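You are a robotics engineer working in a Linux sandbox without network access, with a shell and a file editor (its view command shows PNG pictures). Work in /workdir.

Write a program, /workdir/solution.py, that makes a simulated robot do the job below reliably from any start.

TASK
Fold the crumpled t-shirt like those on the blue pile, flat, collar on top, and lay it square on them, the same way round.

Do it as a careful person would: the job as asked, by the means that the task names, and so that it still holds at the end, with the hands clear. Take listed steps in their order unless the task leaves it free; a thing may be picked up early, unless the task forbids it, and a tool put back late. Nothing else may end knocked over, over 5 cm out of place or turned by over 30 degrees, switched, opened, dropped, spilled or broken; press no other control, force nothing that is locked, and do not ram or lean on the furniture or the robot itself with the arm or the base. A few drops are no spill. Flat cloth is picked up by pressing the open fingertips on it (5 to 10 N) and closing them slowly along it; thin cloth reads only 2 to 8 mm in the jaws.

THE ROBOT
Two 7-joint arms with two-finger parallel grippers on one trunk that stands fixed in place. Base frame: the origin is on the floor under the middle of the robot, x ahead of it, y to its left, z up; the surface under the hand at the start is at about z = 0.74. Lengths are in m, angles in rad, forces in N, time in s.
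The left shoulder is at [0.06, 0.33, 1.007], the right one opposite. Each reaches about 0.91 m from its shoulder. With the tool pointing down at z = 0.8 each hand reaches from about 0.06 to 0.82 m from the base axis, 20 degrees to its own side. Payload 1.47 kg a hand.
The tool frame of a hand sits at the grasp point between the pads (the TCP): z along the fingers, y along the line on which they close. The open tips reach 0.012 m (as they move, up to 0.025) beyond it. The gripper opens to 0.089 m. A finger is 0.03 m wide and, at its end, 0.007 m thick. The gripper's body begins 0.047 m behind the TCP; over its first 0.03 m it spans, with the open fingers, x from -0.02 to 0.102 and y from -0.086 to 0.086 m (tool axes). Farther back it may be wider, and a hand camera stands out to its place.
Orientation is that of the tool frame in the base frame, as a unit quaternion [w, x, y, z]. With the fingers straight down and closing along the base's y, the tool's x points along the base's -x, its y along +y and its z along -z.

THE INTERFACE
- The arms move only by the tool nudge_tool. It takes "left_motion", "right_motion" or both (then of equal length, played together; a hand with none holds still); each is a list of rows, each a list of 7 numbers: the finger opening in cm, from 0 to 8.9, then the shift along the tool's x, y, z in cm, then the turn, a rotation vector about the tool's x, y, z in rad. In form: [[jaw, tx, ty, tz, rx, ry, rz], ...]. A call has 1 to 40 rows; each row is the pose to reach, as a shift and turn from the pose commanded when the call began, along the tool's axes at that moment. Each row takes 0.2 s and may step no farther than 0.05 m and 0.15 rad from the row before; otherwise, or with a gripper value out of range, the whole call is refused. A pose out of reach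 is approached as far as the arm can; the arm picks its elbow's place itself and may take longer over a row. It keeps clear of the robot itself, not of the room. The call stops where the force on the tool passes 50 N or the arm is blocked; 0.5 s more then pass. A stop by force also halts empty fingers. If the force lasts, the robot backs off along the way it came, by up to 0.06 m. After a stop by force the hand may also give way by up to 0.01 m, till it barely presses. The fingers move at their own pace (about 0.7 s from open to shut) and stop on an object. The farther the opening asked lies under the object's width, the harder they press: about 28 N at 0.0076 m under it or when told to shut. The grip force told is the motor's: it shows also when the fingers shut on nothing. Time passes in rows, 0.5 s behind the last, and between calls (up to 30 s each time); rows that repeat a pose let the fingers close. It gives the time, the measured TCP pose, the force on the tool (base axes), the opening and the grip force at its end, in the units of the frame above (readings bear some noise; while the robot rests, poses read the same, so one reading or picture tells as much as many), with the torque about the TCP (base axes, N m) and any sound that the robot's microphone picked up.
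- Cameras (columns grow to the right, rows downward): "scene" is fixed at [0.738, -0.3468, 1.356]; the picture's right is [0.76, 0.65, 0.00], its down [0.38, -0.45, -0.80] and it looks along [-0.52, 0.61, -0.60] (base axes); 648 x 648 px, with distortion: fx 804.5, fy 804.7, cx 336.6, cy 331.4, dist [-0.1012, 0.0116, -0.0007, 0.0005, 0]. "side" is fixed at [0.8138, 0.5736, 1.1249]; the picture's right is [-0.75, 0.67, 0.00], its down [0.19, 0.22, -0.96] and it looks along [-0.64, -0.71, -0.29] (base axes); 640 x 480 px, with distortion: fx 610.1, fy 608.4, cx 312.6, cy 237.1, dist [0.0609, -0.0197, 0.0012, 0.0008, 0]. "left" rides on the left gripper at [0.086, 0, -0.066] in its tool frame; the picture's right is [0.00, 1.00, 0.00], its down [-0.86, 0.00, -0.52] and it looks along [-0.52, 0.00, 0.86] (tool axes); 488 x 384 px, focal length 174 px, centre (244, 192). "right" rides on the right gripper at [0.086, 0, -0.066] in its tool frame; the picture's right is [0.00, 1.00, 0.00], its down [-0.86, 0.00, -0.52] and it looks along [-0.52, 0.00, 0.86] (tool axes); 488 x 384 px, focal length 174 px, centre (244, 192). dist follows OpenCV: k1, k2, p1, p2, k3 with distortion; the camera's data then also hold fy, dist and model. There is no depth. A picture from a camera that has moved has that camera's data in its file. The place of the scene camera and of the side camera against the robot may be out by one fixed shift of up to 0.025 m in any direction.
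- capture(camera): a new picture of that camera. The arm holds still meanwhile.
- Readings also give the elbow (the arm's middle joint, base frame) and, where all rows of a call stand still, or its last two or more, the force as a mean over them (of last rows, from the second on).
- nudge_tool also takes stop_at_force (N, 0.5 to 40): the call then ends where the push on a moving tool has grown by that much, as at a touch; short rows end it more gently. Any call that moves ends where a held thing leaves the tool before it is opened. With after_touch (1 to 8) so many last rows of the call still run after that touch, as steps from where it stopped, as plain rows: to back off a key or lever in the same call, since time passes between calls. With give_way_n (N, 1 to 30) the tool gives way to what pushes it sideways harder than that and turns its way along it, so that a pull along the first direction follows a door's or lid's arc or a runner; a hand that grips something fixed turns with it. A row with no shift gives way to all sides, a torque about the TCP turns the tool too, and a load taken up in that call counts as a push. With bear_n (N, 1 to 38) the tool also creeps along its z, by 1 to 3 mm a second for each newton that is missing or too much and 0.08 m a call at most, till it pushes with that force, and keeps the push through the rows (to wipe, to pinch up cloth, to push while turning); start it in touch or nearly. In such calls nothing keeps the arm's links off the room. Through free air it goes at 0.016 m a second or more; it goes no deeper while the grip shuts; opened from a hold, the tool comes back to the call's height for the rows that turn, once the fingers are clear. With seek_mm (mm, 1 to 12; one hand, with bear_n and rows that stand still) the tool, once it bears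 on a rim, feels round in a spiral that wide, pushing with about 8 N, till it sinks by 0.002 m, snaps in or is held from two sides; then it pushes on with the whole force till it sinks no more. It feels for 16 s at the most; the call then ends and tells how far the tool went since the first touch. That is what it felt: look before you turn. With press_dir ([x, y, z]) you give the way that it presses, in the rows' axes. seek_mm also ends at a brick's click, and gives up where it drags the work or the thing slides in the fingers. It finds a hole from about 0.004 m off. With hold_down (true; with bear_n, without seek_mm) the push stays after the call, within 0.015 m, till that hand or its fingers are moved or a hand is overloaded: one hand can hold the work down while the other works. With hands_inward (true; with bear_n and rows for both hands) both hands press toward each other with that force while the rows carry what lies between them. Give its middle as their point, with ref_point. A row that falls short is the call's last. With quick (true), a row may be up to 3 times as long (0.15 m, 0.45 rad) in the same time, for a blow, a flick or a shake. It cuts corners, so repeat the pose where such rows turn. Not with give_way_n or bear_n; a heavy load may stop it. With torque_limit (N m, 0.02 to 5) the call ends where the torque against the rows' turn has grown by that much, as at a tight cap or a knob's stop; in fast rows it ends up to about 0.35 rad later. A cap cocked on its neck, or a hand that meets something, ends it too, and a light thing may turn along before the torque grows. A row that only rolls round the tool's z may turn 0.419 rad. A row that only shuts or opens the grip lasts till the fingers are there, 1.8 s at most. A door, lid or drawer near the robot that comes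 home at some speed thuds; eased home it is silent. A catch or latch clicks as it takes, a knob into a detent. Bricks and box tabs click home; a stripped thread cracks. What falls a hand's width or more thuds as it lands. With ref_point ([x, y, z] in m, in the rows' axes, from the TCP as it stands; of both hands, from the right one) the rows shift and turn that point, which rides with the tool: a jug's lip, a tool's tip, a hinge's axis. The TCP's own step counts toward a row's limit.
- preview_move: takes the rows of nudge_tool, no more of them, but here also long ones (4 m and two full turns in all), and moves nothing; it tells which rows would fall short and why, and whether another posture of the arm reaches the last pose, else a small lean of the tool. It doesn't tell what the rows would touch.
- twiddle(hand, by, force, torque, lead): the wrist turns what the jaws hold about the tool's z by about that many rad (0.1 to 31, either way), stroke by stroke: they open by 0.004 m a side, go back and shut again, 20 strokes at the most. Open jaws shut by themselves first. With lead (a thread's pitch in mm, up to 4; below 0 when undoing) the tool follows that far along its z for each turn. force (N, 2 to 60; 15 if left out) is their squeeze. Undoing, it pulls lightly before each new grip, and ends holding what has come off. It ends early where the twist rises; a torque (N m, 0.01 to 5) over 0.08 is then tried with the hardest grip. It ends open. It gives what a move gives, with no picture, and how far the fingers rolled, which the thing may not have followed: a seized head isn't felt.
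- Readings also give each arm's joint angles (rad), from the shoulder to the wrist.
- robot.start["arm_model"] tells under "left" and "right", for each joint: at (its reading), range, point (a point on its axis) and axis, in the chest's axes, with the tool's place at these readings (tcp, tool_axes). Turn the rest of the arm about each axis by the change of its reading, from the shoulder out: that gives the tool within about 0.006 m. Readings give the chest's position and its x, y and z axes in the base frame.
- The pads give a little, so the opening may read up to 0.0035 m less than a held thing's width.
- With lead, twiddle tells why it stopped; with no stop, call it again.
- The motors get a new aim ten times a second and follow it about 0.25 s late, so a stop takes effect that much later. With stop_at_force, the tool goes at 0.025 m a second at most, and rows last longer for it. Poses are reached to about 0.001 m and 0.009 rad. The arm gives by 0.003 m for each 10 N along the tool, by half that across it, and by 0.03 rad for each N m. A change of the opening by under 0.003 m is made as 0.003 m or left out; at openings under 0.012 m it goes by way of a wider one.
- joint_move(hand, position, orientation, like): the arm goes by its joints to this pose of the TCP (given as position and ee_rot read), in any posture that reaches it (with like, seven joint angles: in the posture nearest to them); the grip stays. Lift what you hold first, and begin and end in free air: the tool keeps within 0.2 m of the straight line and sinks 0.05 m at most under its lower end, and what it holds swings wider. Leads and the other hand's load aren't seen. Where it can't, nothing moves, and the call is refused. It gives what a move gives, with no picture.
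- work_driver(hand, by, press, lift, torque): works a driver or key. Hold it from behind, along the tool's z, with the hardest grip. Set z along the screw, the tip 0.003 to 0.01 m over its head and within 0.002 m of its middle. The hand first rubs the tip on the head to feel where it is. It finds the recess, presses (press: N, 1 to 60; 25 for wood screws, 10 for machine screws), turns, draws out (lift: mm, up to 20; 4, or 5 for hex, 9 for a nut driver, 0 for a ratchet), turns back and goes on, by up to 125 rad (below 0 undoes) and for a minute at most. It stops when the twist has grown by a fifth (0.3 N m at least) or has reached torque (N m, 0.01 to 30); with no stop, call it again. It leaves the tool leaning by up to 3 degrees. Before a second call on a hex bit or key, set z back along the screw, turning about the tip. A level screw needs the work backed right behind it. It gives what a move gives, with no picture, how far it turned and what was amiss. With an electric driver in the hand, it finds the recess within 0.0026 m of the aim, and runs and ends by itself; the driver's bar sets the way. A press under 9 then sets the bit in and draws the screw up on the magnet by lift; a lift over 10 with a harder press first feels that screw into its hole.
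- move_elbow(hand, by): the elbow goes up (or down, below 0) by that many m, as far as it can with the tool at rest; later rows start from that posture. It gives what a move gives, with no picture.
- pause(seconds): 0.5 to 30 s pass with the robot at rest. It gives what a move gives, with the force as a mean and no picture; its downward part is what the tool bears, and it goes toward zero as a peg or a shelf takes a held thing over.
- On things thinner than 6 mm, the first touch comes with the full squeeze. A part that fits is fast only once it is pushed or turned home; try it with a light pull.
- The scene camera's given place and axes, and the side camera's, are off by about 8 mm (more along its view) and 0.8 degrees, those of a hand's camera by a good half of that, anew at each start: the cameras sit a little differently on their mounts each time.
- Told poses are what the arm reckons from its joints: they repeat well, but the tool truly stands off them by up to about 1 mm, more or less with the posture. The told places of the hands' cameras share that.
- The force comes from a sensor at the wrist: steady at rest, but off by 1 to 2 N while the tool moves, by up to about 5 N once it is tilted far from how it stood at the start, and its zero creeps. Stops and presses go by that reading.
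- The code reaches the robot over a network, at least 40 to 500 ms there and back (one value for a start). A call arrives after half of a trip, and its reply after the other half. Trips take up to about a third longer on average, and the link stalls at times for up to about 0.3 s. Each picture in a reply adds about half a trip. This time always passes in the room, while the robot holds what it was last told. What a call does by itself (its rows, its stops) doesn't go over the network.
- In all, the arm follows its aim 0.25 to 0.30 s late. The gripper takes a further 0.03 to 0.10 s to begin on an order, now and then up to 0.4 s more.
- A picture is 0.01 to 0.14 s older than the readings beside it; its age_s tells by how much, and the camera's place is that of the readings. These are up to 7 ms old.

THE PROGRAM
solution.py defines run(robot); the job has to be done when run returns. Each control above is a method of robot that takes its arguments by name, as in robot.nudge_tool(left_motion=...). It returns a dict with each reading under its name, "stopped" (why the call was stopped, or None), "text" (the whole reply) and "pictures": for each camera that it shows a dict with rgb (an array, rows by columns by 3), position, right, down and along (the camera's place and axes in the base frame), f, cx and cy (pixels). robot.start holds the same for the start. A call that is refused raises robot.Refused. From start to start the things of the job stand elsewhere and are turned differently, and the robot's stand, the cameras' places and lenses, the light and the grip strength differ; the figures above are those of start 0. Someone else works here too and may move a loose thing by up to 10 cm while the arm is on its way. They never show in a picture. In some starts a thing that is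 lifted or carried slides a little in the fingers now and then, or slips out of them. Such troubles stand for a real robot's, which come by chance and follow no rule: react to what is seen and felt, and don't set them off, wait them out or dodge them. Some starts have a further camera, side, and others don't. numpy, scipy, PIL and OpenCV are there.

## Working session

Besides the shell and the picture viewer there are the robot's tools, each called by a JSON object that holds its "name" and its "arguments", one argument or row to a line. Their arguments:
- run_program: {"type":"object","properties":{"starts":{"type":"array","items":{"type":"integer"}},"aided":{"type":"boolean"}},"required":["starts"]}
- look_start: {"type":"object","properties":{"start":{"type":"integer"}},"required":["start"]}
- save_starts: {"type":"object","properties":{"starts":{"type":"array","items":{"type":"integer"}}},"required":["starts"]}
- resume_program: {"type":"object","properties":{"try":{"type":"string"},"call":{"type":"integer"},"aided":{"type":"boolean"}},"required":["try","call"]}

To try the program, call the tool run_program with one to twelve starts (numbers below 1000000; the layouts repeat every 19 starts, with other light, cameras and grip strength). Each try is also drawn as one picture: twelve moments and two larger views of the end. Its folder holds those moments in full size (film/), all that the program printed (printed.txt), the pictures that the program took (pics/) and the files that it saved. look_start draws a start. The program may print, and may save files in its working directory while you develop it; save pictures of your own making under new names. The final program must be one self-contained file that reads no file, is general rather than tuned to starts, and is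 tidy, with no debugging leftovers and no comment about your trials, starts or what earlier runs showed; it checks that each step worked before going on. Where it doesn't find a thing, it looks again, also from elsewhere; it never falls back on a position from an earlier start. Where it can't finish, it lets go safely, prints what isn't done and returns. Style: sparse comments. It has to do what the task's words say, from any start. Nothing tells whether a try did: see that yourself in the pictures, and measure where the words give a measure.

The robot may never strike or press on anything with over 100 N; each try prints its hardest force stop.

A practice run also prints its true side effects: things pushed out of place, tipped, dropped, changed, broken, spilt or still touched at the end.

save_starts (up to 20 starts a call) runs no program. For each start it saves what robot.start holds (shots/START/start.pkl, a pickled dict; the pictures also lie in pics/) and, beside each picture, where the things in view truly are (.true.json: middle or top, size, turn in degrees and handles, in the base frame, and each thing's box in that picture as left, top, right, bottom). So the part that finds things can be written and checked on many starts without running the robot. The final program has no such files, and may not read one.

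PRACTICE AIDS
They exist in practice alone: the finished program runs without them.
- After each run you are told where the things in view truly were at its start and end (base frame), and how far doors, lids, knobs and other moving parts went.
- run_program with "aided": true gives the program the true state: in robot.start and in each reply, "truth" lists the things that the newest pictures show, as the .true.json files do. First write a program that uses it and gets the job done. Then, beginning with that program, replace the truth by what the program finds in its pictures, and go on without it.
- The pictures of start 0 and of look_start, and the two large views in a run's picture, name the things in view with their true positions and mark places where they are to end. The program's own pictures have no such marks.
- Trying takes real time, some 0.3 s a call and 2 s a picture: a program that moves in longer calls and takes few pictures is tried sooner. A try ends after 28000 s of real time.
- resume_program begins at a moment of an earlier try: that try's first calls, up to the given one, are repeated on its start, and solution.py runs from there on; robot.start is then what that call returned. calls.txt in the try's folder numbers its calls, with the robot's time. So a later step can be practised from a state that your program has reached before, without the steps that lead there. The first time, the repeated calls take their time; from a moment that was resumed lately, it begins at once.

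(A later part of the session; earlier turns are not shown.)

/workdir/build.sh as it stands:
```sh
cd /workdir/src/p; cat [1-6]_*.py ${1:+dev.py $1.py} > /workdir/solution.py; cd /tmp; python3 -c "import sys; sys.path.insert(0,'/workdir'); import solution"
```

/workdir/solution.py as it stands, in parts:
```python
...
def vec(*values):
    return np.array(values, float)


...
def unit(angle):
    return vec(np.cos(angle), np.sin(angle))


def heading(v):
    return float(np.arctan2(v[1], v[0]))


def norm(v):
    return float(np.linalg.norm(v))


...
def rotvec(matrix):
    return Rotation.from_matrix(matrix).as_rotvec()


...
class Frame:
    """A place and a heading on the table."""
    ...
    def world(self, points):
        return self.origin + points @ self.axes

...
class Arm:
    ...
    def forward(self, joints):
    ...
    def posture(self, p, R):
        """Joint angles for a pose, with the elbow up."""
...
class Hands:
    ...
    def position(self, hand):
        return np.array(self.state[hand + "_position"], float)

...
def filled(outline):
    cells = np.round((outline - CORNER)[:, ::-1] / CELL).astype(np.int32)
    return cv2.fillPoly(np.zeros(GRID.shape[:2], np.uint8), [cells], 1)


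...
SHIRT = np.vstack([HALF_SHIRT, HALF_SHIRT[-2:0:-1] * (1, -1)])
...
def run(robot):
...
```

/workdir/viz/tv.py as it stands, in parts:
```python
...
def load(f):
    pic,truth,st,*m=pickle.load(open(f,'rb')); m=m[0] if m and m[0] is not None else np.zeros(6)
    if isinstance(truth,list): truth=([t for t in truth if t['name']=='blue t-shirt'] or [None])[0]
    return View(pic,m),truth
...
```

```bash
cd /workdir; cat src/p/dev.py src/p/e6.py; cat dry/fake.py; cat viz/tv.py
```

```text
# ---------------------------------------------------------------- dev harness
import os, time, pickle, sys, traceback
LOGF = open('log.txt', 'a')
def log(*a):
    print(*[np.round(x, 3).tolist() if isinstance(x, (np.ndarray, float, np.floating)) else x for x in a], file=LOGF, flush=True)
class Spy:
    def __init__(s, robot):
        s.r = robot; s.start = dict(robot.start); s.Refused = robot.Refused; s.n = 0; s.t0 = time.time(); s.truth = robot.start.get('truth'); s.tag = ''
        if 'arm_model' not in s.start: s.start['arm_model'] = pickle.load(open('/workdir/shots/0/start.pkl', 'rb'))['arm_model']
        s.st = s.start
    def __getattr__(s, name):
        def call(**k):
            f = sys._getframe(1); names = []
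            while f and len(names) < 9:
                if f.f_code.co_name not in ('play', 'follow', 'go', 'view', 'call', 'move', 'run', 'grip', 'wait', 'jump', 'attempt', 'work') and f.f_code.co_filename == call.__code__.co_filename: names.append(f.f_code.co_name)
                f = f.f_back
            who = '<'.join(names[:3])
            try: r = getattr(s.r, name)(**k)
            except s.Refused as e: log('REFUSED', name, who, str(e)[:200]); raise
            s.n += 1
            if name == 'capture':
                s.truth = r.get('truth'); cam = k['camera']
                pickle.dump((r['pictures'][cam], s.truth, {a: b for a, b in s.st.items() if a not in ('pictures', 'text', 'arm_model')}, getattr(s, 'mounts', {}).get(cam)), open(f'cap_{s.n:03d}_{cam}_{s.tag or names[0]}.pkl', 'wb'))
                log(f'#{s.n} capture {cam} {who}')
                for t in s.truth or []:
                    if t['name'] == 'blue t-shirt': log('     truth', t['own_corners'], t['neck'], t['lies_open'], t['top_z'])
                    elif 'folded' in t['name'] and t['centre'][2] > 0.76: log('     pile', t['centre'], t['yaw'])
                return r
            if name == 'preview_move': log('   preview', r['text'][:200]); return r
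            opts = {a: b for a, b in k.items() if 'motion' not in a and a not in ('position', 'orientation', 'like')}
            rows = len(k.get('left_motion') or k.get('right_motion') or [])
            log(f"#{s.n} t={r['time']} real={time.time()-s.t0:.0f} {name[:5]}{rows} {who} {opts}", 'STOP ' + r['stopped'][:110] if r['stopped'] else '')
            for h in HANDS:
                m = k.get(h + '_motion')
                if m or k.get('hand') == h:
                    R0 = Rotation.from_quat(np.roll(s.st[h + '_ee_rot'], -1)).as_matrix()
                    goal = np.array(s.st[h + '_position']) + R0 @ np.array(m[-1][1:4]) / 100 if m else np.array(k.get('position', r[h + '_position']))
                    e = norm(goal - r[h + '_position'])
                    log('    ', h, np.array(r[h + '_position']), f'ERR={e:.3f}' if e > 0.012 and not r['stopped'] and 'bear_n' not in k else '', 'F', r[h + '_contact_force'], 'jaw', r[h + '_opening'], np.round(r[h + '_joint angles'], 1).tolist())
            s.st = r
            return r
        return call
def start_number(robot):
    d = os.getcwd()
    return int(d.split('start')[-1].split('_')[0]) if 'start' in d else robot.sid
def run(robot):
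    sid = start_number(robot); k = (sid // 19) % 12
    spy = Spy(robot); job = Job(spy); spy.mounts = job.hands.mounts
    job.CLOSING = ((1, 1, .75, .5, .25, 0), (1, .65, .33, 0))[k % 2]
    job.SHIFT = (0, 0.025, -0.025)[k % 3]
    job.STACK = ((4.0, 6), (5.0, 6))[k // 2 % 2]
    log('variant', k, job.CLOSING, job.SHIFT, job.STACK)
    tighten = Carry.tighten
    def spying(c, most):
        h = c.half; tighten(c, most); log('taut', h, c.half); spy.tag = 'air'; job.hands.view(RIGHT); spy.tag = ''
    Carry.tighten = spying
    try:
        job.survey(); log('SURVEY', job.near, job.right_end, job.size, job.home.origin, job.home.angle, job.hands.mounts[RIGHT] * 1000)
        if job.pile.frame.origin[1] > -0.2: job.slide_pile(-0.225)
        for n in range(3):
            spy.tag = 'open'; view, outline = job.find_shirt(); spy.tag = ''
            spots = job.shoulders(view, outline)
            if spots: break
            job.untangle(view, outline)
        spy.tag = 'flat'; frame = job.spread(*spots)
        spy.tag = 'flat'; frame = job.halve(frame)
        spy.tag = 'half'; job.find_shirt(); spy.tag = 'half2'
        job.stack(frame)
        job.hands.go({LEFT: job.hands.pose(LEFT, vec(0.33, 0.5, 1.15), tool())})
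        spy.tag = 'end'; job.view_pile()
        job.slide_pile(job.home.origin[1])
        spy.tag = 'back'; job.view_pile()
    except Exception:
        log('FAIL', traceback.format_exc()[-400:])
import pickle, numpy as np, sys, json, copy
from scipy.spatial.transform import Rotation as Rot
class Refused(Exception): pass
class Fake:
    Refused=Refused
    def __init__(s,i,Arm):
        s.start=pickle.load(open(f'/workdir/shots/{i}/start.pkl','rb'))
        s.start['truth']=json.load(open(f'/workdir/shots/{i}/pics/000_right.true.json'))['things']+json.load(open(f'/workdir/shots/{i}/pics/000_left.true.json'))['things']
        s.st=dict(s.start); s.arm={h:Arm(s.start,h) for h in ('left','right')}; s.n=0
    def setp(s,h,p,R):
        q,e=s.arm[h].ik(p,R,s.st[h+'_joint angles'],n=30)
        if e>0.004:
            s.bad=getattr(s,'bad',{})
            if e>s.bad.get((s.n,h),(0,))[0]: s.bad[(s.n,h)]=(round(e,3),p.round(2).tolist(),q.round(1).tolist())
            q2,e2=s.arm[h].ik(p,R)
            if e2<e: q=q2
        x,y,z,w=Rot.from_matrix(R).as_quat(); s.st[h+'_position']=p.tolist(); s.st[h+'_ee_rot']=[w,x,y,z]; s.st[h+'_joint angles']=q.tolist()
    def nudge_tool(s,left_motion=None,right_motion=None,quick=False,**k):
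        s.st=dict(s.st); s.n+=1
        for h,m in (('left',left_motion),('right',right_motion)):
            if m is None: continue
            assert 1<=len(m)<=40
            p0=np.array(s.st[h+'_position']); w,x,y,z=s.st[h+'_ee_rot']; R0=Rot.from_quat([x,y,z,w]).as_matrix()
            lp,lR=p0,R0; f=3 if quick else 1
            for r in m:
                p=p0+R0@np.array(r[1:4])/100; R=R0@Rot.from_rotvec(r[4:]).as_matrix()
                assert 0<=r[0]<=8.9
                assert np.linalg.norm(p-lp)<=0.05*f and Rot.from_matrix(lR.T@R).magnitude()<=0.15*f,(np.linalg.norm(p-lp),Rot.from_matrix(lR.T@R).magnitude())
                s.setp(h,p,R); lp,lR=p,R
            s.st[h+'_opening']=max(0.004,m[-1][0]/100); n=len(m)
        s.st['time']=round(s.st['time']+0.2*n+0.8,1)
        return s.st
    def joint_move(s,hand,position,orientation,like):
        s.st=dict(s.st); s.n+=1; s.st[hand+'_joint angles']=like; w,x,y,z=orientation
        s.setp(hand,np.array(position),Rot.from_quat([x,y,z,w]).as_matrix()); s.st['time']+=3; return s.st
    def capture(s,camera): s.n+=1; return s.st
    def pause(s,seconds): s.n+=1; return s.st
if __name__=='__main__':
    sys.path.insert(0,'/workdir'); import solution
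    for i in sys.argv[1:]:
        f=Fake(int(i),solution.Arm); solution.run(f); print(i,'time',f.st['time'])
# top-view mosaics with the solution's own View class: tv.py RUN TAG cx cy|auto half_x half_y scale cols z out
import sys,glob,pickle,os; sys.path.insert(0,'/workdir/src/p')
import numpy as np, cv2
from PIL import Image
exec(open('/workdir/src/p/1_base.py').read()+open('/workdir/src/p/2_vision.py').read())
def load(f):
    pic,truth,st,*m=pickle.load(open(f,'rb')); m=m[0] if m and m[0] is not None else np.zeros(6)
    if isinstance(truth,list): truth=([t for t in truth if t['name']=='blue t-shirt'] or [None])[0]
    return View(pic,m),truth
class Tile:
    def __init__(s,view,c,hx,hy,res,z):
        s.c,s.hx,s.hy,s.res=np.array(c[:2]),hx,hy,res
        X,Y=np.meshgrid(c[0]+hx-res*np.arange(int(2*hx/res)),c[1]+hy-res*np.arange(int(2*hy/res)),indexing='ij')
        px=view.pixel(np.dstack([X,Y,np.full_like(X,z)])).astype('f4')
        im=cv2.remap(view.picture['rgb'],np.clip(px,-9,999),None,cv2.INTER_CUBIC)
        s.im=np.clip(im*(200/max(np.percentile(im,92),60)),0,255).astype('u1')
    def px(s,p): return (int((s.c[1]+s.hy-p[1])/s.res),int((s.c[0]+s.hx-p[0])/s.res))
    def text(s,t,p,col=(255,0,0)): x,y=s.px(p); cv2.putText(s.im,t,(x-4,y+4),0,0.4,col,1)
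    def dot(s,p,col=(0,255,0),r=2): cv2.circle(s.im,s.px(p),r,col,-1)
    def poly(s,P,col=(255,255,0)): cv2.polylines(s.im,[np.array([s.px(p) for p in P],'i4')],True,col,1)
    def title(s,t): cv2.putText(s.im,t,(3,13),0,0.45,(255,255,255),1)
    def truth(s,t):
        if t:
            for k,c in enumerate(t['own_corners']+[t['neck']]): s.text('0123N'[k],c)
def mosaic(tiles,cols,out):
    tiles=[getattr(t,'im',t) for t in tiles]
    while len(tiles)%cols: tiles.append(tiles[0]*0)
    Image.fromarray(np.vstack([np.hstack(tiles[i:i+cols]) for i in range(0,len(tiles),cols)])).save(out)
def dirs(run): return sorted(sum([glob.glob(f'/workdir/runs/{r}_start*') for r in run.split(',')],[]),key=lambda s:(s.split('/')[-1][:3],int(s.split('start')[-1].split('_')[0])))
if __name__=='__main__':
    run,tag,cx,cy,hx,hy,res,cols,z,out=sys.argv[1:11]; T=[]
    for d in dirs(run):
        for f in sorted(glob.glob(d+f'/cap_*_{tag}.pkl'))[-int(os.environ.get('N',1)):]:
            v,t=load(f); c=t['centre'] if cx=='auto' and t else (0.55,0) if cx=='auto' else (float(cx),float(cy))
            k=Tile(v,c,float(hx),float(hy),float(res),float(z)); k.truth(t); k.title(d.split('start')[-1]+' #'+f.split('cap_')[-1][:3]); T.append(k)
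    mosaic(T,int(cols),out)
```

```bash
cd /workdir; cat > dry/fake.py <<'EOF'
# kinematic fake robot with a toy renderer
import pickle, numpy as np, sys, json, cv2, os
from scipy.spatial.transform import Rotation as Rot
sys.path.insert(0,'/workdir'); import solution as S
class Refused(Exception): pass
def ik(arm,p,R,q,n=25):
    q=np.array(q,float)
    for _ in range(n):
        p1,R1,pts,ax=arm.forward(q); miss=np.r_[p-p1,0.3*S.rotvec(R@R1.T)]
        if S.norm(miss)<5e-4 and abs(q[2])<0.5 and _>2: break
        J=np.vstack([np.cross(ax,p1-pts).T,0.3*ax.T])
        for _2 in range(3):
            inv=J.T@np.linalg.inv(J@J.T+(1e-4+0.02*S.norm(miss))*np.eye(6))
            st=inv@miss-0.1*q[2]*(np.eye(7)-inv@J)[:,2]*(_<n-8)
            hit=((q+st<arm.limits[:,0]+.03)|(q+st>arm.limits[:,1]-.03))&(np.abs(J).sum(0)>0)
            if not hit.any(): break
            J[:,hit]=0
        q=np.clip(q+st*min(1,.4/(np.abs(st).max()+1e-9)),arm.limits[:,0]+.03,arm.limits[:,1]-.03)
    p1,R1,*_=arm.forward(q)
    return q,S.norm(np.r_[p-p1,0.3*S.rotvec(R@R1.T)])
def segd(A,B):
    a=np.vstack([np.linspace(A[i],A[i+1],6) for i in range(len(A)-1)]); b=np.vstack([np.linspace(B[i],B[i+1],6) for i in range(len(B)-1)])
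    return np.linalg.norm(a[:,None]-b,axis=2).min()
class Fake:
    Refused=Refused
    def __init__(s,i):
        s.sid=i
        s.start=pickle.load(open(f'/workdir/shots/{i%19}/start.pkl','rb'))
        T=sum([json.load(open(f'/workdir/shots/{i%19}/pics/000_{c}.true.json'))['things'] for c in ('right','left','scene')],[])
        c=[t['centre'] for t in T if 'folded' in t['name']][0]; s.pile=S.Frame(c,0.017); s.home=np.array(c[:2])
        t=[t for t in T if t['name']=='blue t-shirt'][0]; s.heap=np.array(t['centre'][:2])
        s.flat=[(s.heap+np.array([(0.13*np.cos(a),0.24*np.sin(a)) for a in np.arange(0,6.28,.2)]),0.745,'b')]
        s.hang=None
        s.st=dict(s.start); s.arm={h:S.Arm(s.start,h) for h in S.HANDS}; s.n=0; s.notes={}
    def who(s):
        f=sys._getframe(1); n=[]
        while f:
            if f.f_code.co_filename.endswith('solution.py') and f.f_code.co_name not in ('play','follow','go','call','move','jump','grip'): n.append(f'{f.f_code.co_name}:{f.f_lineno}')
            f=f.f_back
        return '<'.join(n[:2])
    def note(s,kind,val,*info):
        k=(s.n,s.who(),kind)
        if val>s.notes.get(k,(-9,))[0]: s.notes[k]=(round(float(val),3),*info)
    def setp(s,h,p,R):
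        q0=np.array(s.st[h+'_joint angles']); q,e=ik(s.arm[h],p,R,q0)
        if e>0.008:
            s.note('short '+h,e,p.round(2).tolist(),q.round(1).tolist())
            q2=s.arm[h].posture(p,R); q2,e2=ik(s.arm[h],p,R,q2)
            if e2<e-0.005: q=q2
        x,y,z,w=Rot.from_matrix(R).as_quat(); s.st[h+'_position']=p.tolist(); s.st[h+'_ee_rot']=[w,x,y,z]; s.st[h+'_joint angles']=q.tolist()
    def clear(s):
        C={}
        for h in S.HANDS:
            p,R,pts,ax=s.arm[h].forward(np.array(s.st[h+'_joint angles'])); C[h]=[pts[1],pts[3],pts[4],pts[6],p-0.06*R[:,2]]
            low=min(pts[3][2],pts[4][2],pts[6][2],(p+R@S.CAMERA)[2]+.03)
            if low<0.82: s.note('low '+h,0.82-low)
        d=segd(C['left'],C['right'])
        if d<0.17: s.note('arms',0.17-d,round(d,3))
    def nudge_tool(s,left_motion=None,right_motion=None,quick=False,**k):
        s.st=dict(s.st); s.n+=1
        M={h:m for h,m in (('left',left_motion),('right',right_motion)) if m}; n=len(next(iter(M.values()))); assert 1<=n<=40
        B={h:(np.array(s.st[h+'_position']),Rot.from_quat(np.roll(s.st[h+'_ee_rot'],-1)).as_matrix()) for h in M}; L=dict(B); f=3 if quick else 1
        for i in range(n):
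            for h,m in M.items():
                r=m[i]; p0,R0=B[h]; lp,lR=L[h]
                p=p0+R0@np.array(r[1:4])/100; R=R0@Rot.from_rotvec(r[4:]).as_matrix()
                assert 0<=r[0]<=8.9
                assert np.linalg.norm(p-lp)<=0.05*f and Rot.from_matrix(lR.T@R).magnitude()<=0.15*f,(np.linalg.norm(p-lp),Rot.from_matrix(lR.T@R).magnitude())
                s.setp(h,p,R); L[h]=p,R; s.st[h+'_opening']=max(0.004,r[0]/100)
            s.clear()
        s.st['time']=round(s.st['time']+0.2*n+0.8,1); s.st['stopped']=None
        return s.st
    def joint_move(s,hand,position,orientation,like):
        s.st=dict(s.st); s.n+=1; s.st[hand+'_joint angles']=like; w,x,y,z=orientation
        s.setp(hand,np.array(position),Rot.from_quat([x,y,z,w]).as_matrix()); s.clear(); s.st['time']+=3; s.st['stopped']=None; return s.st
    def capture(s,camera):
        s.n+=1; h=camera; p=np.array(s.st[h+'_position']); R=Rot.from_quat(np.roll(s.st[h+'_ee_rot'],-1)).as_matrix()
        a=np.array([-.52,0,.86]); a/=S.norm(a); d=np.array([-a[2],0,a[0]]); A=R@np.array([(0,1,0),d,a]).T; eye=p+R@S.CAMERA
        r,c=np.indices((384,488)); rays=np.dstack([(c-244)/174,(r-192)/174,np.ones(r.shape)])@A.T
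        im=np.full((384,488,3),120,'u1'); col={'w':(190,140,90),'b':(40,70,160),'y':(220,200,40)}
        x,y=s.home; sq=np.array([(1,1),(-1,1),(-1,-1),(1,-1)])
        P=[(np.array([(x-.225,y-.41),(x+.47,y-.41),(x+.47,y+1.18),(x-.225,y+1.18)]),.74,'w')]+s.flat
        o=np.array([(.139,.179),(-.139,.179),(-.139,-.179),(.139,-.179),(.139,-.07),(.126,-.03),(.126,.03),(.139,.07)])
        P+=[(s.pile.world(o),.77,'b'),(s.pile.world(sq*.032+(-.05,0)),.779,'y')]+getattr(s,'top',[])
        for poly,z,k in P:
            t=(z-eye[2])/np.minimum(rays[...,2],-1e-4); q=eye[:2]+rays[...,:2]*t[...,None]
            ij=np.clip((q-S.CORNER)/S.CELL,-9,9999).astype('f4')
            m=cv2.remap(S.filled(poly),ij[...,::-1].copy(),None,cv2.INTER_NEAREST); im[m>0]=col[k]
        if s.hang:
            top=np.array(s.st[s.hang+'_position']); tip=top+(0.03,0.02,-0.76)
            for u in np.linspace(0,1,300):
                v=(tip+u*(top-tip)-eye)@A
                if v[2]>0.05: cv2.circle(im,tuple(np.clip(np.array([244,192])+174*v[:2]/v[2],-999,999).astype(int).tolist()),int(174*min(.08,.003+u*.4)/v[2]),col['b'],-1)
        st=dict(s.st); st['pictures']={h:dict(rgb=im,position=eye.tolist(),right=A[:,0].tolist(),down=A[:,1].tolist(),along=A[:,2].tolist(),f=174.,cx=244.,cy=192.)}; st['truth']=None
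        return st
    def pause(s,seconds): s.n+=1; s.st=dict(s.st); s.st['time']+=seconds; return s.st
def after(name,fn):
    o=getattr(S.Job,name)
    def w(job,*a,**k): r=o(job,*a,**k); fn(job,r,*a); return r
    setattr(S.Job,name,w)
sq=np.array([(1,1),(-1,1),(-1,-1),(1,-1)])
def face(fr,poly): F.flat=[(fr.world(poly),.744,'b'),(fr.world(S.EMBLEM+.032*sq),.745,'y')]
def hang(job,r,hand): F.hang=hand; F.flat=[]
def laid(job,r,*a):
    F.hang=None; g=[job.hands.position(h)[:2] for h in S.HANDS]; c=(g[0]+g[1])/2
    v=S.vec(.678,-.235)-S.vec(.18,.364); fr=S.Frame((0,0),S.heading(g[0]-g[1])-S.heading(v)); fr.origin=c-fr.world(S.vec(.43,.064))
    P=S.SHIRT.copy(); k=S.unit(S.heading(v)+S.QUARTER); dd=(P-S.vec(.43,.064))@k
    fr.origin=c-(fr.world(S.vec(.43,.064))-fr.origin); 
    if fr.world(S.vec(0,0))[0]>c[0]:
        fr=S.Frame((0,0),S.heading(g[0]-g[1])-S.heading(v*(1,-1))); fr.origin=c-fr.world(S.vec(.43,-.064))
    F.flat=[(fr.world(P),.744,'b')]
after('hang',hang); after('untangle',laid)
after('spread',lambda job,r,*a: face(r,S.SHIRT))
after('halve',lambda job,r,*a: face(r,np.minimum(S.SHIRT,(0.372,9))))
def pushed(job,r,y): F.pile=S.Frame((F.pile.origin[0],y),F.pile.angle)
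after('slide_pile',pushed)
def stacked(job,r,*a): F.flat=[]
after('stack',stacked)
if __name__=='__main__':
    os.makedirs('/tmp/dry',exist_ok=True); os.chdir('/tmp/dry')
    for i in sys.argv[1:]:
        S.LOGF=open(f'/tmp/dry/log{i}.txt','w')
        F=Fake(int(i)); S.run(F); print('==',i,F.home.round(2),'time',round(F.st['time']),'calls',F.n)
        for k,v in F.notes.items(): print('  ',*k,*v)
        t=open(f'/tmp/dry/log{i}.txt').read()
        if 'FAIL' in t: print(t[t.index('FAIL'):])
EOF
sh build.sh e6; cd /tmp; time python3 /workdir/dry/fake.py 14 2 17
```

```text
== 14 [ 0.5  -0.67] time 148 calls 90
   30 hang:684<untangle:730 low left 0.025
   32 lowest_point:695<catch:712 low left 0.025
   32 lowest_point:695<catch:712 short left 0.012 [0.56, 0.13, 0.87] [-0.2, 1.7, 1.1, 0.5, -2.8, -1.6, -0.4]
   37 untangle:736<run:914 short left 0.019 [0.44, 0.22, 1.2] [-0.5, 0.3, 0.8, 1.1, -3.0, -1.6, 1.9]
   81 release:622<stack:847 arms 0.015 0.155
== 2 [ 0.4  -0.52] time 141 calls 86
   26 hang:684<untangle:730 low left 0.025
   28 lowest_point:695<catch:712 low left 0.025
   28 lowest_point:695<catch:712 short left 0.012 [0.56, 0.13, 0.87] [-0.2, 1.7, 1.1, 0.5, -2.8, -1.6, -0.4]
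   33 untangle:736<run:914 short left 0.016 [0.41, 0.22, 1.2] [-0.8, 0.2, 1.1, 1.3, -3.0, -1.6, 1.9]
   75 lay:481<stack:845 arms 0.023 0.147
   76 release:617<stack:847 arms 0.023 0.147
   77 release:622<stack:847 arms 0.026 0.144
== 17 [ 0.4  -0.02] time 149 calls 91
   17 slide_pile:635<run:909 short right 0.032 [0.4, 0.11, 1.09] [1.5, 1.4, -2.4, 1.2, 1.6, 2.4, 3.0]
   23 first_hold:654<untangle:725 arms 0.037 0.133
   31 hang:684<untangle:730 low right 0.025
   33 lowest_point:695<catch:712 low right 0.025
   33 lowest_point:695<catch:712 short right 0.012 [0.56, -0.13, 0.87] [-0.2, 1.7, 1.1, 0.5, -2.8, -1.6, -0.4]
   38 untangle:736<run:914 short right 0.017 [0.42, -0.21, 1.2] [-0.8, 0.2, 1.1, 1.3, -3.0, -1.6, 1.9]
   80 lay:481<stack:845 arms 0.023 0.147
   81 release:617<stack:847 arms 0.022 0.148
   82 release:622<stack:847 arms 0.025 0.145
   90 view_pile:541<run:922 short right 0.064 [0.39, 0.04, 1.16] [3.0, -1.1, -1.0, 1.5, -1.1, 2.2, -3.0]
real	0m12.974s
user	0m14.869s
sys	0m1.116s
```

```bash
cd /tmp/dry; cut -c1-150 log14.txt | sed -n '1,200p' | sed 's/ real=[0-9]*//; s/F \[0.0, 0.0, 0.0\]//'
```

```text
variant 0 (1, 1, 0.75, 0.5, 0.25, 0) 0 (4.0, 6)
#1 t=3.0 joint0 survey {'hand': 'left'} 
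     left [0.33, 0.58, 1.2]   jaw 0.089 [-0.7, -0.3, -0.0, 1.6, -0.0, 1.8, -0.7]
#2 t=6.0 joint0 survey {'hand': 'right'} 
     right [0.36, -0.3, 1.32]   jaw 0.089 [0.1, -0.6, 0.0, 1.6, -0.1, 1.7, 0.1]
#3 t=7.0 nudge1 survey {'quick': True} 
     right [0.36, -0.3, 1.32]   jaw 0.089 [0.1, -0.6, 0.0, 1.6, -0.1, 1.7, 0.1]
#4 capture right survey
#5 t=8.4 nudge3 survey {'quick': True} 
     right [0.36, -0.55, 1.32]   jaw 0.089 [-0.0, -0.4, -0.5, 1.4, 0.0, 1.7, -0.5]
#6 capture right survey
#7 t=10.4 nudge6 survey {'quick': True} 
     right [0.36, 0.0, 1.32]   jaw 0.089 [0.5, -0.0, 0.5, 1.1, -0.3, 1.8, 0.9]
#8 capture right survey
#9 t=12.8 nudge8 calibrate<survey {'quick': True} 
     right [0.343, -0.821, 1.187]   jaw 0.089 [-0.7, 0.2, -0.5, 1.3, 0.3, 1.5, -1.2]
#10 capture right calibrate<survey
#11 t=14.4 nudge4 calibrate<survey {'quick': True} 
     right [0.253, -0.675, 0.894]   jaw 0.089 [-1.0, -0.2, -0.5, 2.6, 1.1, 0.9, -2.3]
#12 capture right calibrate<survey
#13 t=15.8 nudge3 calibrate<survey {'quick': True} 
     right [0.382, -0.675, 0.919]   jaw 0.089 [-0.9, -0.0, 0.1, 2.2, 0.2, 0.8, -1.0]
#14 capture right calibrate<survey
#15 t=17.4 nudge4 calibrate<survey {'quick': True} 
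     right [0.331, -0.682, 1.019]   jaw 0.089 [-1.0, -0.1, -0.0, 1.9, 0.2, 1.3, -2.0]
#16 capture right calibrate<survey
#17 t=19.6 nudge7 calibrate<survey {'quick': True} 
     right [0.5, -0.559, 1.019]   jaw 0.089 [-0.7, -0.1, 0.3, 2.0, -0.1, 1.1, 0.6]
#18 capture right calibrate<survey
#19 t=20.8 nudge2 view_pile<find_pile<survey {'quick': True} 
     right [0.504, -0.602, 1.159]   jaw 0.089 [-0.7, 0.1, 0.2, 1.4, -0.2, 1.6, 1.1]
#20 capture right view_pile<find_pile<survey
SURVEY 0.278 -0.946 [0.302, 0.428] [0.502, -0.643] 0.059 [-0.095, -0.192, -0.16, -0.656, -0.015, 0.795]
#21 t=22.8 nudge6 overlook<find_shirt {'quick': True} 
     left [0.33, 0.62, 1.2]   jaw 0.089 [-0.8, -0.2, -0.0, 1.6, -0.0, 1.8, -0.8]
     right [0.338, 0.0, 1.32]   jaw 0.089 [0.5, -0.1, 0.5, 1.1, -0.3, 1.8, 0.9]
#22 capture right overlook<find_shirt
#23 t=24.2 nudge3 first_hold<untangle {'quick': True} 
     right [0.442, -0.232, 1.21]   jaw 0.089 [0.4, -0.3, -0.1, 1.7, -0.1, 1.6, 0.3]
#24 capture right first_hold<untangle
#25 t=26.0 nudge5 pinch<untangle {'quick': True} 
     right [0.498, -0.044, 0.821]   jaw 0.04 [0.5, 0.4, 0.1, 2.0, -0.0, 0.8, 0.6]
#26 t=27.4 nudge3 pinch<untangle {} 
     right [0.498, -0.044, 0.771]   jaw 0.04 [0.5, 0.5, 0.0, 2.0, -0.0, 0.6, 0.6]
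#27 t=29.4 nudge6 pinch<untangle {'bear_n': 6} 
     right [0.498, -0.044, 0.771]   jaw 0.004 [0.6, 0.5, 0.0, 2.0, -0.0, 0.6, 0.6]
#28 t=32.0 nudge9 hang<untangle {} 
     right [0.479, -0.062, 1.15]   jaw 0.004 [0.6, 0.1, 0.0, 1.4, -0.0, 1.7, 0.2]
#29 t=34.4 nudge8 hang<untangle {'quick': True} 
     right [0.46, -0.08, 1.68]   jaw 0.004 [0.6, -0.2, 0.0, 1.1, 0.0, 0.5, 0.2]
#30 t=37.4 joint0 hang<untangle {'hand': 'left'} 
     left [0.426, 0.15, 0.87]   jaw 0.089 [-0.2, 0.9, 0.0, 2.4, -1.5, -1.6, -1.7]
#31 capture left lowest_point<catch<untangle
#32 t=38.8 nudge3 lowest_point<catch<untangle {'quick': True} 
     left [0.561, 0.129, 0.87]   jaw 0.089 [-0.2, 1.7, 1.1, 0.5, -2.8, -1.6, -0.4]
#33 capture left lowest_point<catch<untangle
#34 t=40.8 nudge6 catch<untangle {'quick': True} 
     left [0.468, 0.057, 0.958]   jaw 0.089 [-0.3, 0.6, 0.4, 2.2, -1.5, -1.2, 0.3]
#35 t=42.6 nudge5 catch<untangle {} 
     left [0.489, -0.066, 0.943]   jaw 0.089 [0.1, 0.7, 0.3, 2.0, -1.2, -1.1, 0.3]
#36 t=43.6 nudge1 catch<untangle {} 
     left [0.489, -0.066, 0.943]   jaw 0.004 [0.1, 0.7, 0.2, 2.0, -1.2, -1.2, 0.3]
#37 t=47.4 nudge15 untangle {} 
     left [0.428, 0.319, 1.3]   jaw 0.004 [0.0, -0.0, 0.0, 1.1, 0.0, 2.1, -1.5]
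     right [0.428, -0.319, 1.3]   jaw 0.004 [0.2, -0.0, -0.1, 1.1, -0.0, 2.1, -1.5]
#38 t=52.0 nudge19 lay<untangle {} 
     left [0.775, 0.372, 0.785]   jaw 0.004 [-0.1, 1.0, -0.0, 1.2, 0.0, 0.9, -1.6]
     right [0.775, -0.372, 0.785]   jaw 0.004 [-0.0, 1.0, -0.0, 1.2, 0.0, 0.9, -1.6]
#39 t=53.0 nudge1 release<untangle {} 
     left [0.775, 0.372, 0.785]   jaw 0.05 [-0.1, 1.0, -0.0, 1.2, 0.0, 0.9, -1.6]
     right [0.775, -0.372, 0.785]   jaw 0.05 [-0.0, 1.0, -0.0, 1.2, 0.0, 0.9, -1.6]
#40 t=54.4 nudge3 release<untangle {} 
     left [0.768, 0.371, 0.924]   jaw 0.05 [-0.1, 0.7, -0.0, 1.2, 0.0, 1.0, -1.6]
     right [0.768, -0.371, 0.924]   jaw 0.05 [-0.1, 0.7, -0.0, 1.2, 0.0, 1.0, -1.6]
#41 t=56.6 nudge7 overlook<find_shirt {'quick': True} 
     left [0.33, 0.62, 1.2]   jaw 0.05 [-0.5, -0.2, -0.3, 1.6, -0.1, 1.8, -0.8]
     right [0.338, 0.0, 1.32]   jaw 0.05 [0.6, -0.1, 0.5, 1.1, -0.3, 1.8, 0.9]
#42 capture right overlook<find_shirt
#43 t=59.0 nudge8 pinch<take<spread {'quick': True} 
     left [0.334, -0.03, 0.821]   jaw 0.04 [0.5, 0.2, 0.4, 2.3, -0.1, 0.7, 0.1]
     right [0.575, -0.324, 0.821]   jaw 0.04 [0.1, 0.3, -0.1, 2.0, 0.1, 0.8, 0.9]
#44 t=60.4 nudge3 pinch<take<spread {} 
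     left [0.334, -0.03, 0.771]   jaw 0.04 [0.7, 0.3, 0.3, 2.3, -0.1, 0.5, 0.1]
     right [0.575, -0.324, 0.771]   jaw 0.04 [0.1, 0.4, -0.1, 2.1, 0.1, 0.6, 0.9]
#45 t=62.4 nudge6 pinch<take<spread {'bear_n': 6} 
     left [0.334, -0.03, 0.771]   jaw 0.004 [0.8, 0.3, 0.1, 2.3, -0.1, 0.5, 0.1]
     right [0.575, -0.324, 0.771]   jaw 0.004 [0.1, 0.4, -0.0, 2.1, 0.0, 0.6, 0.9]
#46 t=66.6 nudge17 spread {} 
     left [0.389, 0.194, 1.408]   jaw 0.004 [0.6, -0.3, -0.1, 1.1, -0.1, 1.8, -1.1]
     right [0.389, -0.194, 1.408]   jaw 0.004 [0.2, -0.3, 0.1, 1.1, 0.1, 1.8, 1.9]
#47 t=67.8 nudge2 tighten<spying<spread {'stop_at_force': 1.5} 
     left [0.389, 0.208, 1.408]   jaw 0.004 [0.6, -0.3, -0.1, 1.1, -0.1, 1.8, -1.2]
     right [0.389, -0.208, 1.408]   jaw 0.004 [0.2, -0.3, 0.1, 1.1, 0.0, 1.8, 1.9]
taut 0.19 0.203
#48 capture right spying<spread
#49 t=72.6 nudge20 lay<spread {} 
     left [0.792, 0.205, 0.779]   jaw 0.004 [0.2, 1.0, -0.0, 1.2, 0.1, 0.7, -1.5]
     right [0.792, -0.205, 0.779]   jaw 0.004 [0.1, 1.0, 0.0, 1.2, 0.1, 0.7, 1.7]
#50 t=73.6 nudge1 release<spread {} 
     left [0.792, 0.205, 0.779]   jaw 0.03 [0.2, 1.0, -0.0, 1.2, 0.1, 0.7, -1.5]
     right [0.792, -0.205, 0.779]   jaw 0.03 [0.1, 1.0, 0.0, 1.2, 0.1, 0.7, 1.7]
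#51 t=75.0 nudge3 release<spread {} 
     left [0.781, 0.209, 0.917]   jaw 0.03 [0.2, 0.7, -0.0, 1.2, 0.1, 0.9, -1.5]
     right [0.781, -0.209, 0.917]   jaw 0.03 [0.1, 0.7, 0.0, 1.2, 0.1, 0.9, 1.7]
#52 t=77.2 nudge7 overlook<find_shirt<flat_frame {'quick': True} 
     left [0.33, 0.62, 1.2]   jaw 0.03 [-0.4, -0.2, -0.3, 1.6, -0.1, 1.8, -0.8]
     right [0.338, -0.0, 1.32]   jaw 0.03 [0.7, -0.1, 0.3, 1.1, -0.3, 1.8, 0.9]
#53 capture right overlook<find_shirt<flat_frame
#54 t=79.4 nudge7 pinch<take<halve {'quick': True} 
     left [0.572, 0.215, 0.821]   jaw 0.04 [0.1, 0.4, 0.1, 2.0, -0.1, 0.8, -1.3]
     right [0.574, -0.215, 0.821]   jaw 0.04 [0.4, 0.4, -0.2, 2.0, 0.1, 0.8, -1.4]
#55 t=80.8 nudge3 pinch<take<halve {} 
     left [0.572, 0.215, 0.771]   jaw 0.04 [0.2, 0.5, 0.1, 2.0, -0.1, 0.6, -1.3]
     right [0.574, -0.215, 0.771]   jaw 0.04 [0.3, 0.5, -0.1, 2.0, 0.1, 0.7, -1.4]
#56 t=82.8 nudge6 pinch<take<halve {'bear_n': 6} 
     left [0.572, 0.215, 0.771]   jaw 0.004 [0.2, 0.5, 0.0, 2.0, -0.0, 0.6, -1.3]
     right [0.574, -0.215, 0.771]   jaw 0.004 [0.3, 0.5, -0.1, 2.0, 0.0, 0.7, -1.4]
#57 t=86.8 nudge16 halve {} 
     left [0.729, 0.489, 1.158]   jaw 0.004 [-0.2, 0.4, -0.1, 1.1, 0.0, 1.1, -1.8]
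     right [0.725, 0.054, 1.153]   jaw 0.004 [0.5, 0.5, 0.0, 1.3, -0.0, 0.6, -1.0]
#58 t=88.2 nudge3 tighten<spying<halve {'stop_at_force': 1.5} 
     left [0.728, 0.514, 1.157]   jaw 0.004 [-0.2, 0.4, -0.0, 1.2, 0.0, 1.0, -1.9]
     right [0.726, 0.03, 1.154]   jaw 0.004 [0.5, 0.5, 0.0, 1.2, -0.0, 0.7, -1.1]
taut 0.215 0.238
#59 capture right spying<halve
#60 t=91.8 nudge14 lay<halve {} 
     left [0.323, 0.515, 0.779]   jaw 0.004 [-0.4, -0.1, -0.2, 2.9, 0.6, 0.3, -2.7]
     right [0.322, 0.038, 0.779]   jaw 0.004 [1.1, 0.2, -0.1, 2.4, -0.6, 0.4, 0.0]
#61 t=92.8 nudge1 release<halve {} 
     left [0.323, 0.515, 0.779]   jaw 0.03 [-0.4, -0.1, -0.2, 2.9, 0.6, 0.3, -2.7]
     right [0.322, 0.038, 0.779]   jaw 0.03 [1.1, 0.2, -0.1, 2.4, -0.6, 0.4, 0.0]
#62 t=94.2 nudge3 release<halve {} 
     left [0.314, 0.517, 0.918]   jaw 0.03 [-0.7, -0.6, -0.1, 2.8, 0.2, 0.8, -2.4]
     right [0.31, 0.038, 0.917]   jaw 0.03 [1.1, -0.1, 0.0, 2.4, -0.4, 0.8, -0.2]
#63 t=96.0 nudge5 overlook<find_shirt {'quick': True} 
     left [0.33, 0.62, 1.2]   jaw 0.03 [-1.0, -0.2, 0.2, 1.6, 0.0, 1.8, -0.9]
     right [0.338, 0.1, 1.32]   jaw 0.03 [1.0, 0.1, 0.2, 1.1, -0.4, 1.6, 1.1]
#64 capture right overlook<find_shirt
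#65 t=99.2 nudge12 slide_pile<stack {'quick': True} 
     right [0.507, -0.904, 0.85]   jaw 0.089 [-0.8, 0.9, -0.3, 1.1, 0.2, 1.0, -2.6]
#66 t=101.2 nudge6 slide_pile<stack {} 
     right [0.507, -0.869, 0.758]   jaw 0.089 [-0.8, 1.0, -0.1, 1.1, 0.1, 0.9, -2.5]
#67 t=105.2 nudge16 slide_pile<stack {} 
     right [0.507, -0.391, 0.758]   jaw 0.089 [-0.2, 0.3, 0.0, 2.3, -0.0, 0.5, -1.7]
#68 t=107.0 nudge5 slide_pile<stack {} 
     right [0.507, -0.431, 0.92]   jaw 0.089 [-0.2, 0.0, 0.0, 2.2, -0.0, 1.0, -1.8]
#69 t=109.8 nudge10 view_pile<stack {'quick': True} 
     right [0.502, -0.091, 1.159]   jaw 0.089 [0.4, 0.3, 0.3, 1.2, -0.2, 1.8, 2.2]
#70 capture right view_pile<stack
#71 t=111.6 nudge5 overlook<find_shirt<halved_frame {'quick': True} 
     left [0.33, 0.62, 1.2]   jaw 0.03 [-0.9, -0.2, 0.1, 1.6, 0.0, 1.8, -0.8]
     right [0.338, 0.1, 1.32]   jaw 0.089 [0.9, 0.1, 0.3, 1.1, -0.4, 1.6, 1.1]
#72 capture right overlook<find_shirt<halved_frame
#73 t=113.8 nudge7 pinch<take<stack {'quick': True} 
     left [0.305, 0.058, 0.823]   jaw 0.04 [0.4, -0.1, 0.5, 2.6, 0.1, 0.6, 0.8]
     right [0.578, 0.067, 0.823]   jaw 0.04 [0.6, 0.8, 0.0, 1.3, -0.0, 1.0, 0.6]
#74 t=115.2 nudge3 pinch<take<stack {} 
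     left [0.305, 0.058, 0.773]   jaw 0.04 [0.5, 0.1, 0.3, 2.6, -0.1, 0.4, 0.9]
     right [0.578, 0.067, 0.773]   jaw 0.04 [0.6, 0.9, 0.0, 1.4, -0.0, 0.9, 0.6]
#75 t=117.2 nudge6 pinch<take<stack {'bear_n': 6} 
     left [0.305, 0.058, 0.773]   jaw 0.004 [0.7, 0.1, 0.1, 2.6, -0.0, 0.4, 0.9]
     right [0.578, 0.067, 0.773]   jaw 0.004 [0.6, 0.9, 0.0, 1.4, -0.0, 0.9, 0.6]
#76 t=121.6 nudge18 stack {} 
     left [0.346, -0.148, 1.326]   jaw 0.004 [0.9, 0.1, 0.1, 1.1, 0.2, 1.4, 1.0]
     right [0.613, -0.153, 1.324]   jaw 0.004 [0.2, 0.1, -0.1, 1.2, 0.5, 1.3, -0.0]
#77 t=122.8 nudge2 tighten<spying<stack {'stop_at_force': 1.5} 
     left [0.334, -0.149, 1.326]   jaw 0.004 [0.9, 0.1, 0.1, 1.1, 0.2, 1.4, 1.0]
     right [0.625, -0.152, 1.324]   jaw 0.004 [0.2, 0.1, -0.1, 1.1, 0.5, 1.3, -0.0]
taut 0.137 0.147
#78 capture right spying<stack
#79 t=127.6 nudge20 lay<stack {} 
     left [0.349, -0.38, 0.817]   jaw 0.004 [1.2, 1.0, -0.0, 1.2, 0.0, 0.6, 1.2]
     right [0.645, -0.376, 0.818]   jaw 0.004 [-0.1, 0.6, -0.1, 1.6, 0.4, 1.0, -0.5]
#80 t=128.6 nudge1 release<stack {} 
     left [0.349, -0.38, 0.817]   jaw 0.03 [1.2, 1.0, -0.0, 1.2, 0.0, 0.6, 1.2]
     right [0.645, -0.376, 0.818]   jaw 0.03 [-0.1, 0.6, -0.1, 1.6, 0.4, 1.0, -0.5]
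#81 t=130.0 nudge3 release<stack {} 
     left [0.343, -0.365, 0.954]   jaw 0.03 [1.2, 0.7, -0.0, 1.2, 0.0, 0.8, 1.2]
     right [0.646, -0.39, 0.955]   jaw 0.03 [-0.2, 0.5, -0.1, 1.4, 0.4, 1.3, -0.4]
#82 t=132.6 nudge9  {'quick': True} 
     left [0.33, 0.5, 1.15]   jaw 0.03 [0.4, -0.6, -0.6, 2.0, -0.3, 1.7, -0.2]
#83 t=134.6 nudge6 view_pile {'quick': True} 
     right [0.502, -0.091, 1.159]   jaw 0.03 [0.5, 0.2, 0.1, 1.2, -0.2, 1.8, 2.1]
#84 capture right view_pile
#85 t=137.6 nudge11 slide_pile {'quick': True} 
     right [0.507, 0.098, 0.85]   jaw 0.089 [0.6, 0.6, 0.2, 1.5, -0.1, 1.0, -0.7]
#86 t=139.6 nudge6 slide_pile {} 
     right [0.507, 0.063, 0.758]   jaw 0.089 [0.7, 0.7, 0.1, 1.7, -0.1, 0.8, -0.8]
#87 t=143.6 nudge16 slide_pile {} 
     right [0.507, -0.416, 0.758]   jaw 0.089 [-0.1, 0.3, -0.1, 2.3, 0.0, 0.5, -1.8]
#88 t=145.4 nudge5 slide_pile {} 
     right [0.507, -0.376, 0.92]   jaw 0.089 [-0.1, -0.0, -0.0, 2.2, -0.0, 1.0, -1.7]
#89 t=148.2 nudge10 view_pile {'quick': True} 
     right [0.502, -0.569, 1.159]   jaw 0.089 [-0.4, 0.1, -0.0, 1.4, -0.2, 1.6, 1.1]
#90 capture right view_pile
```

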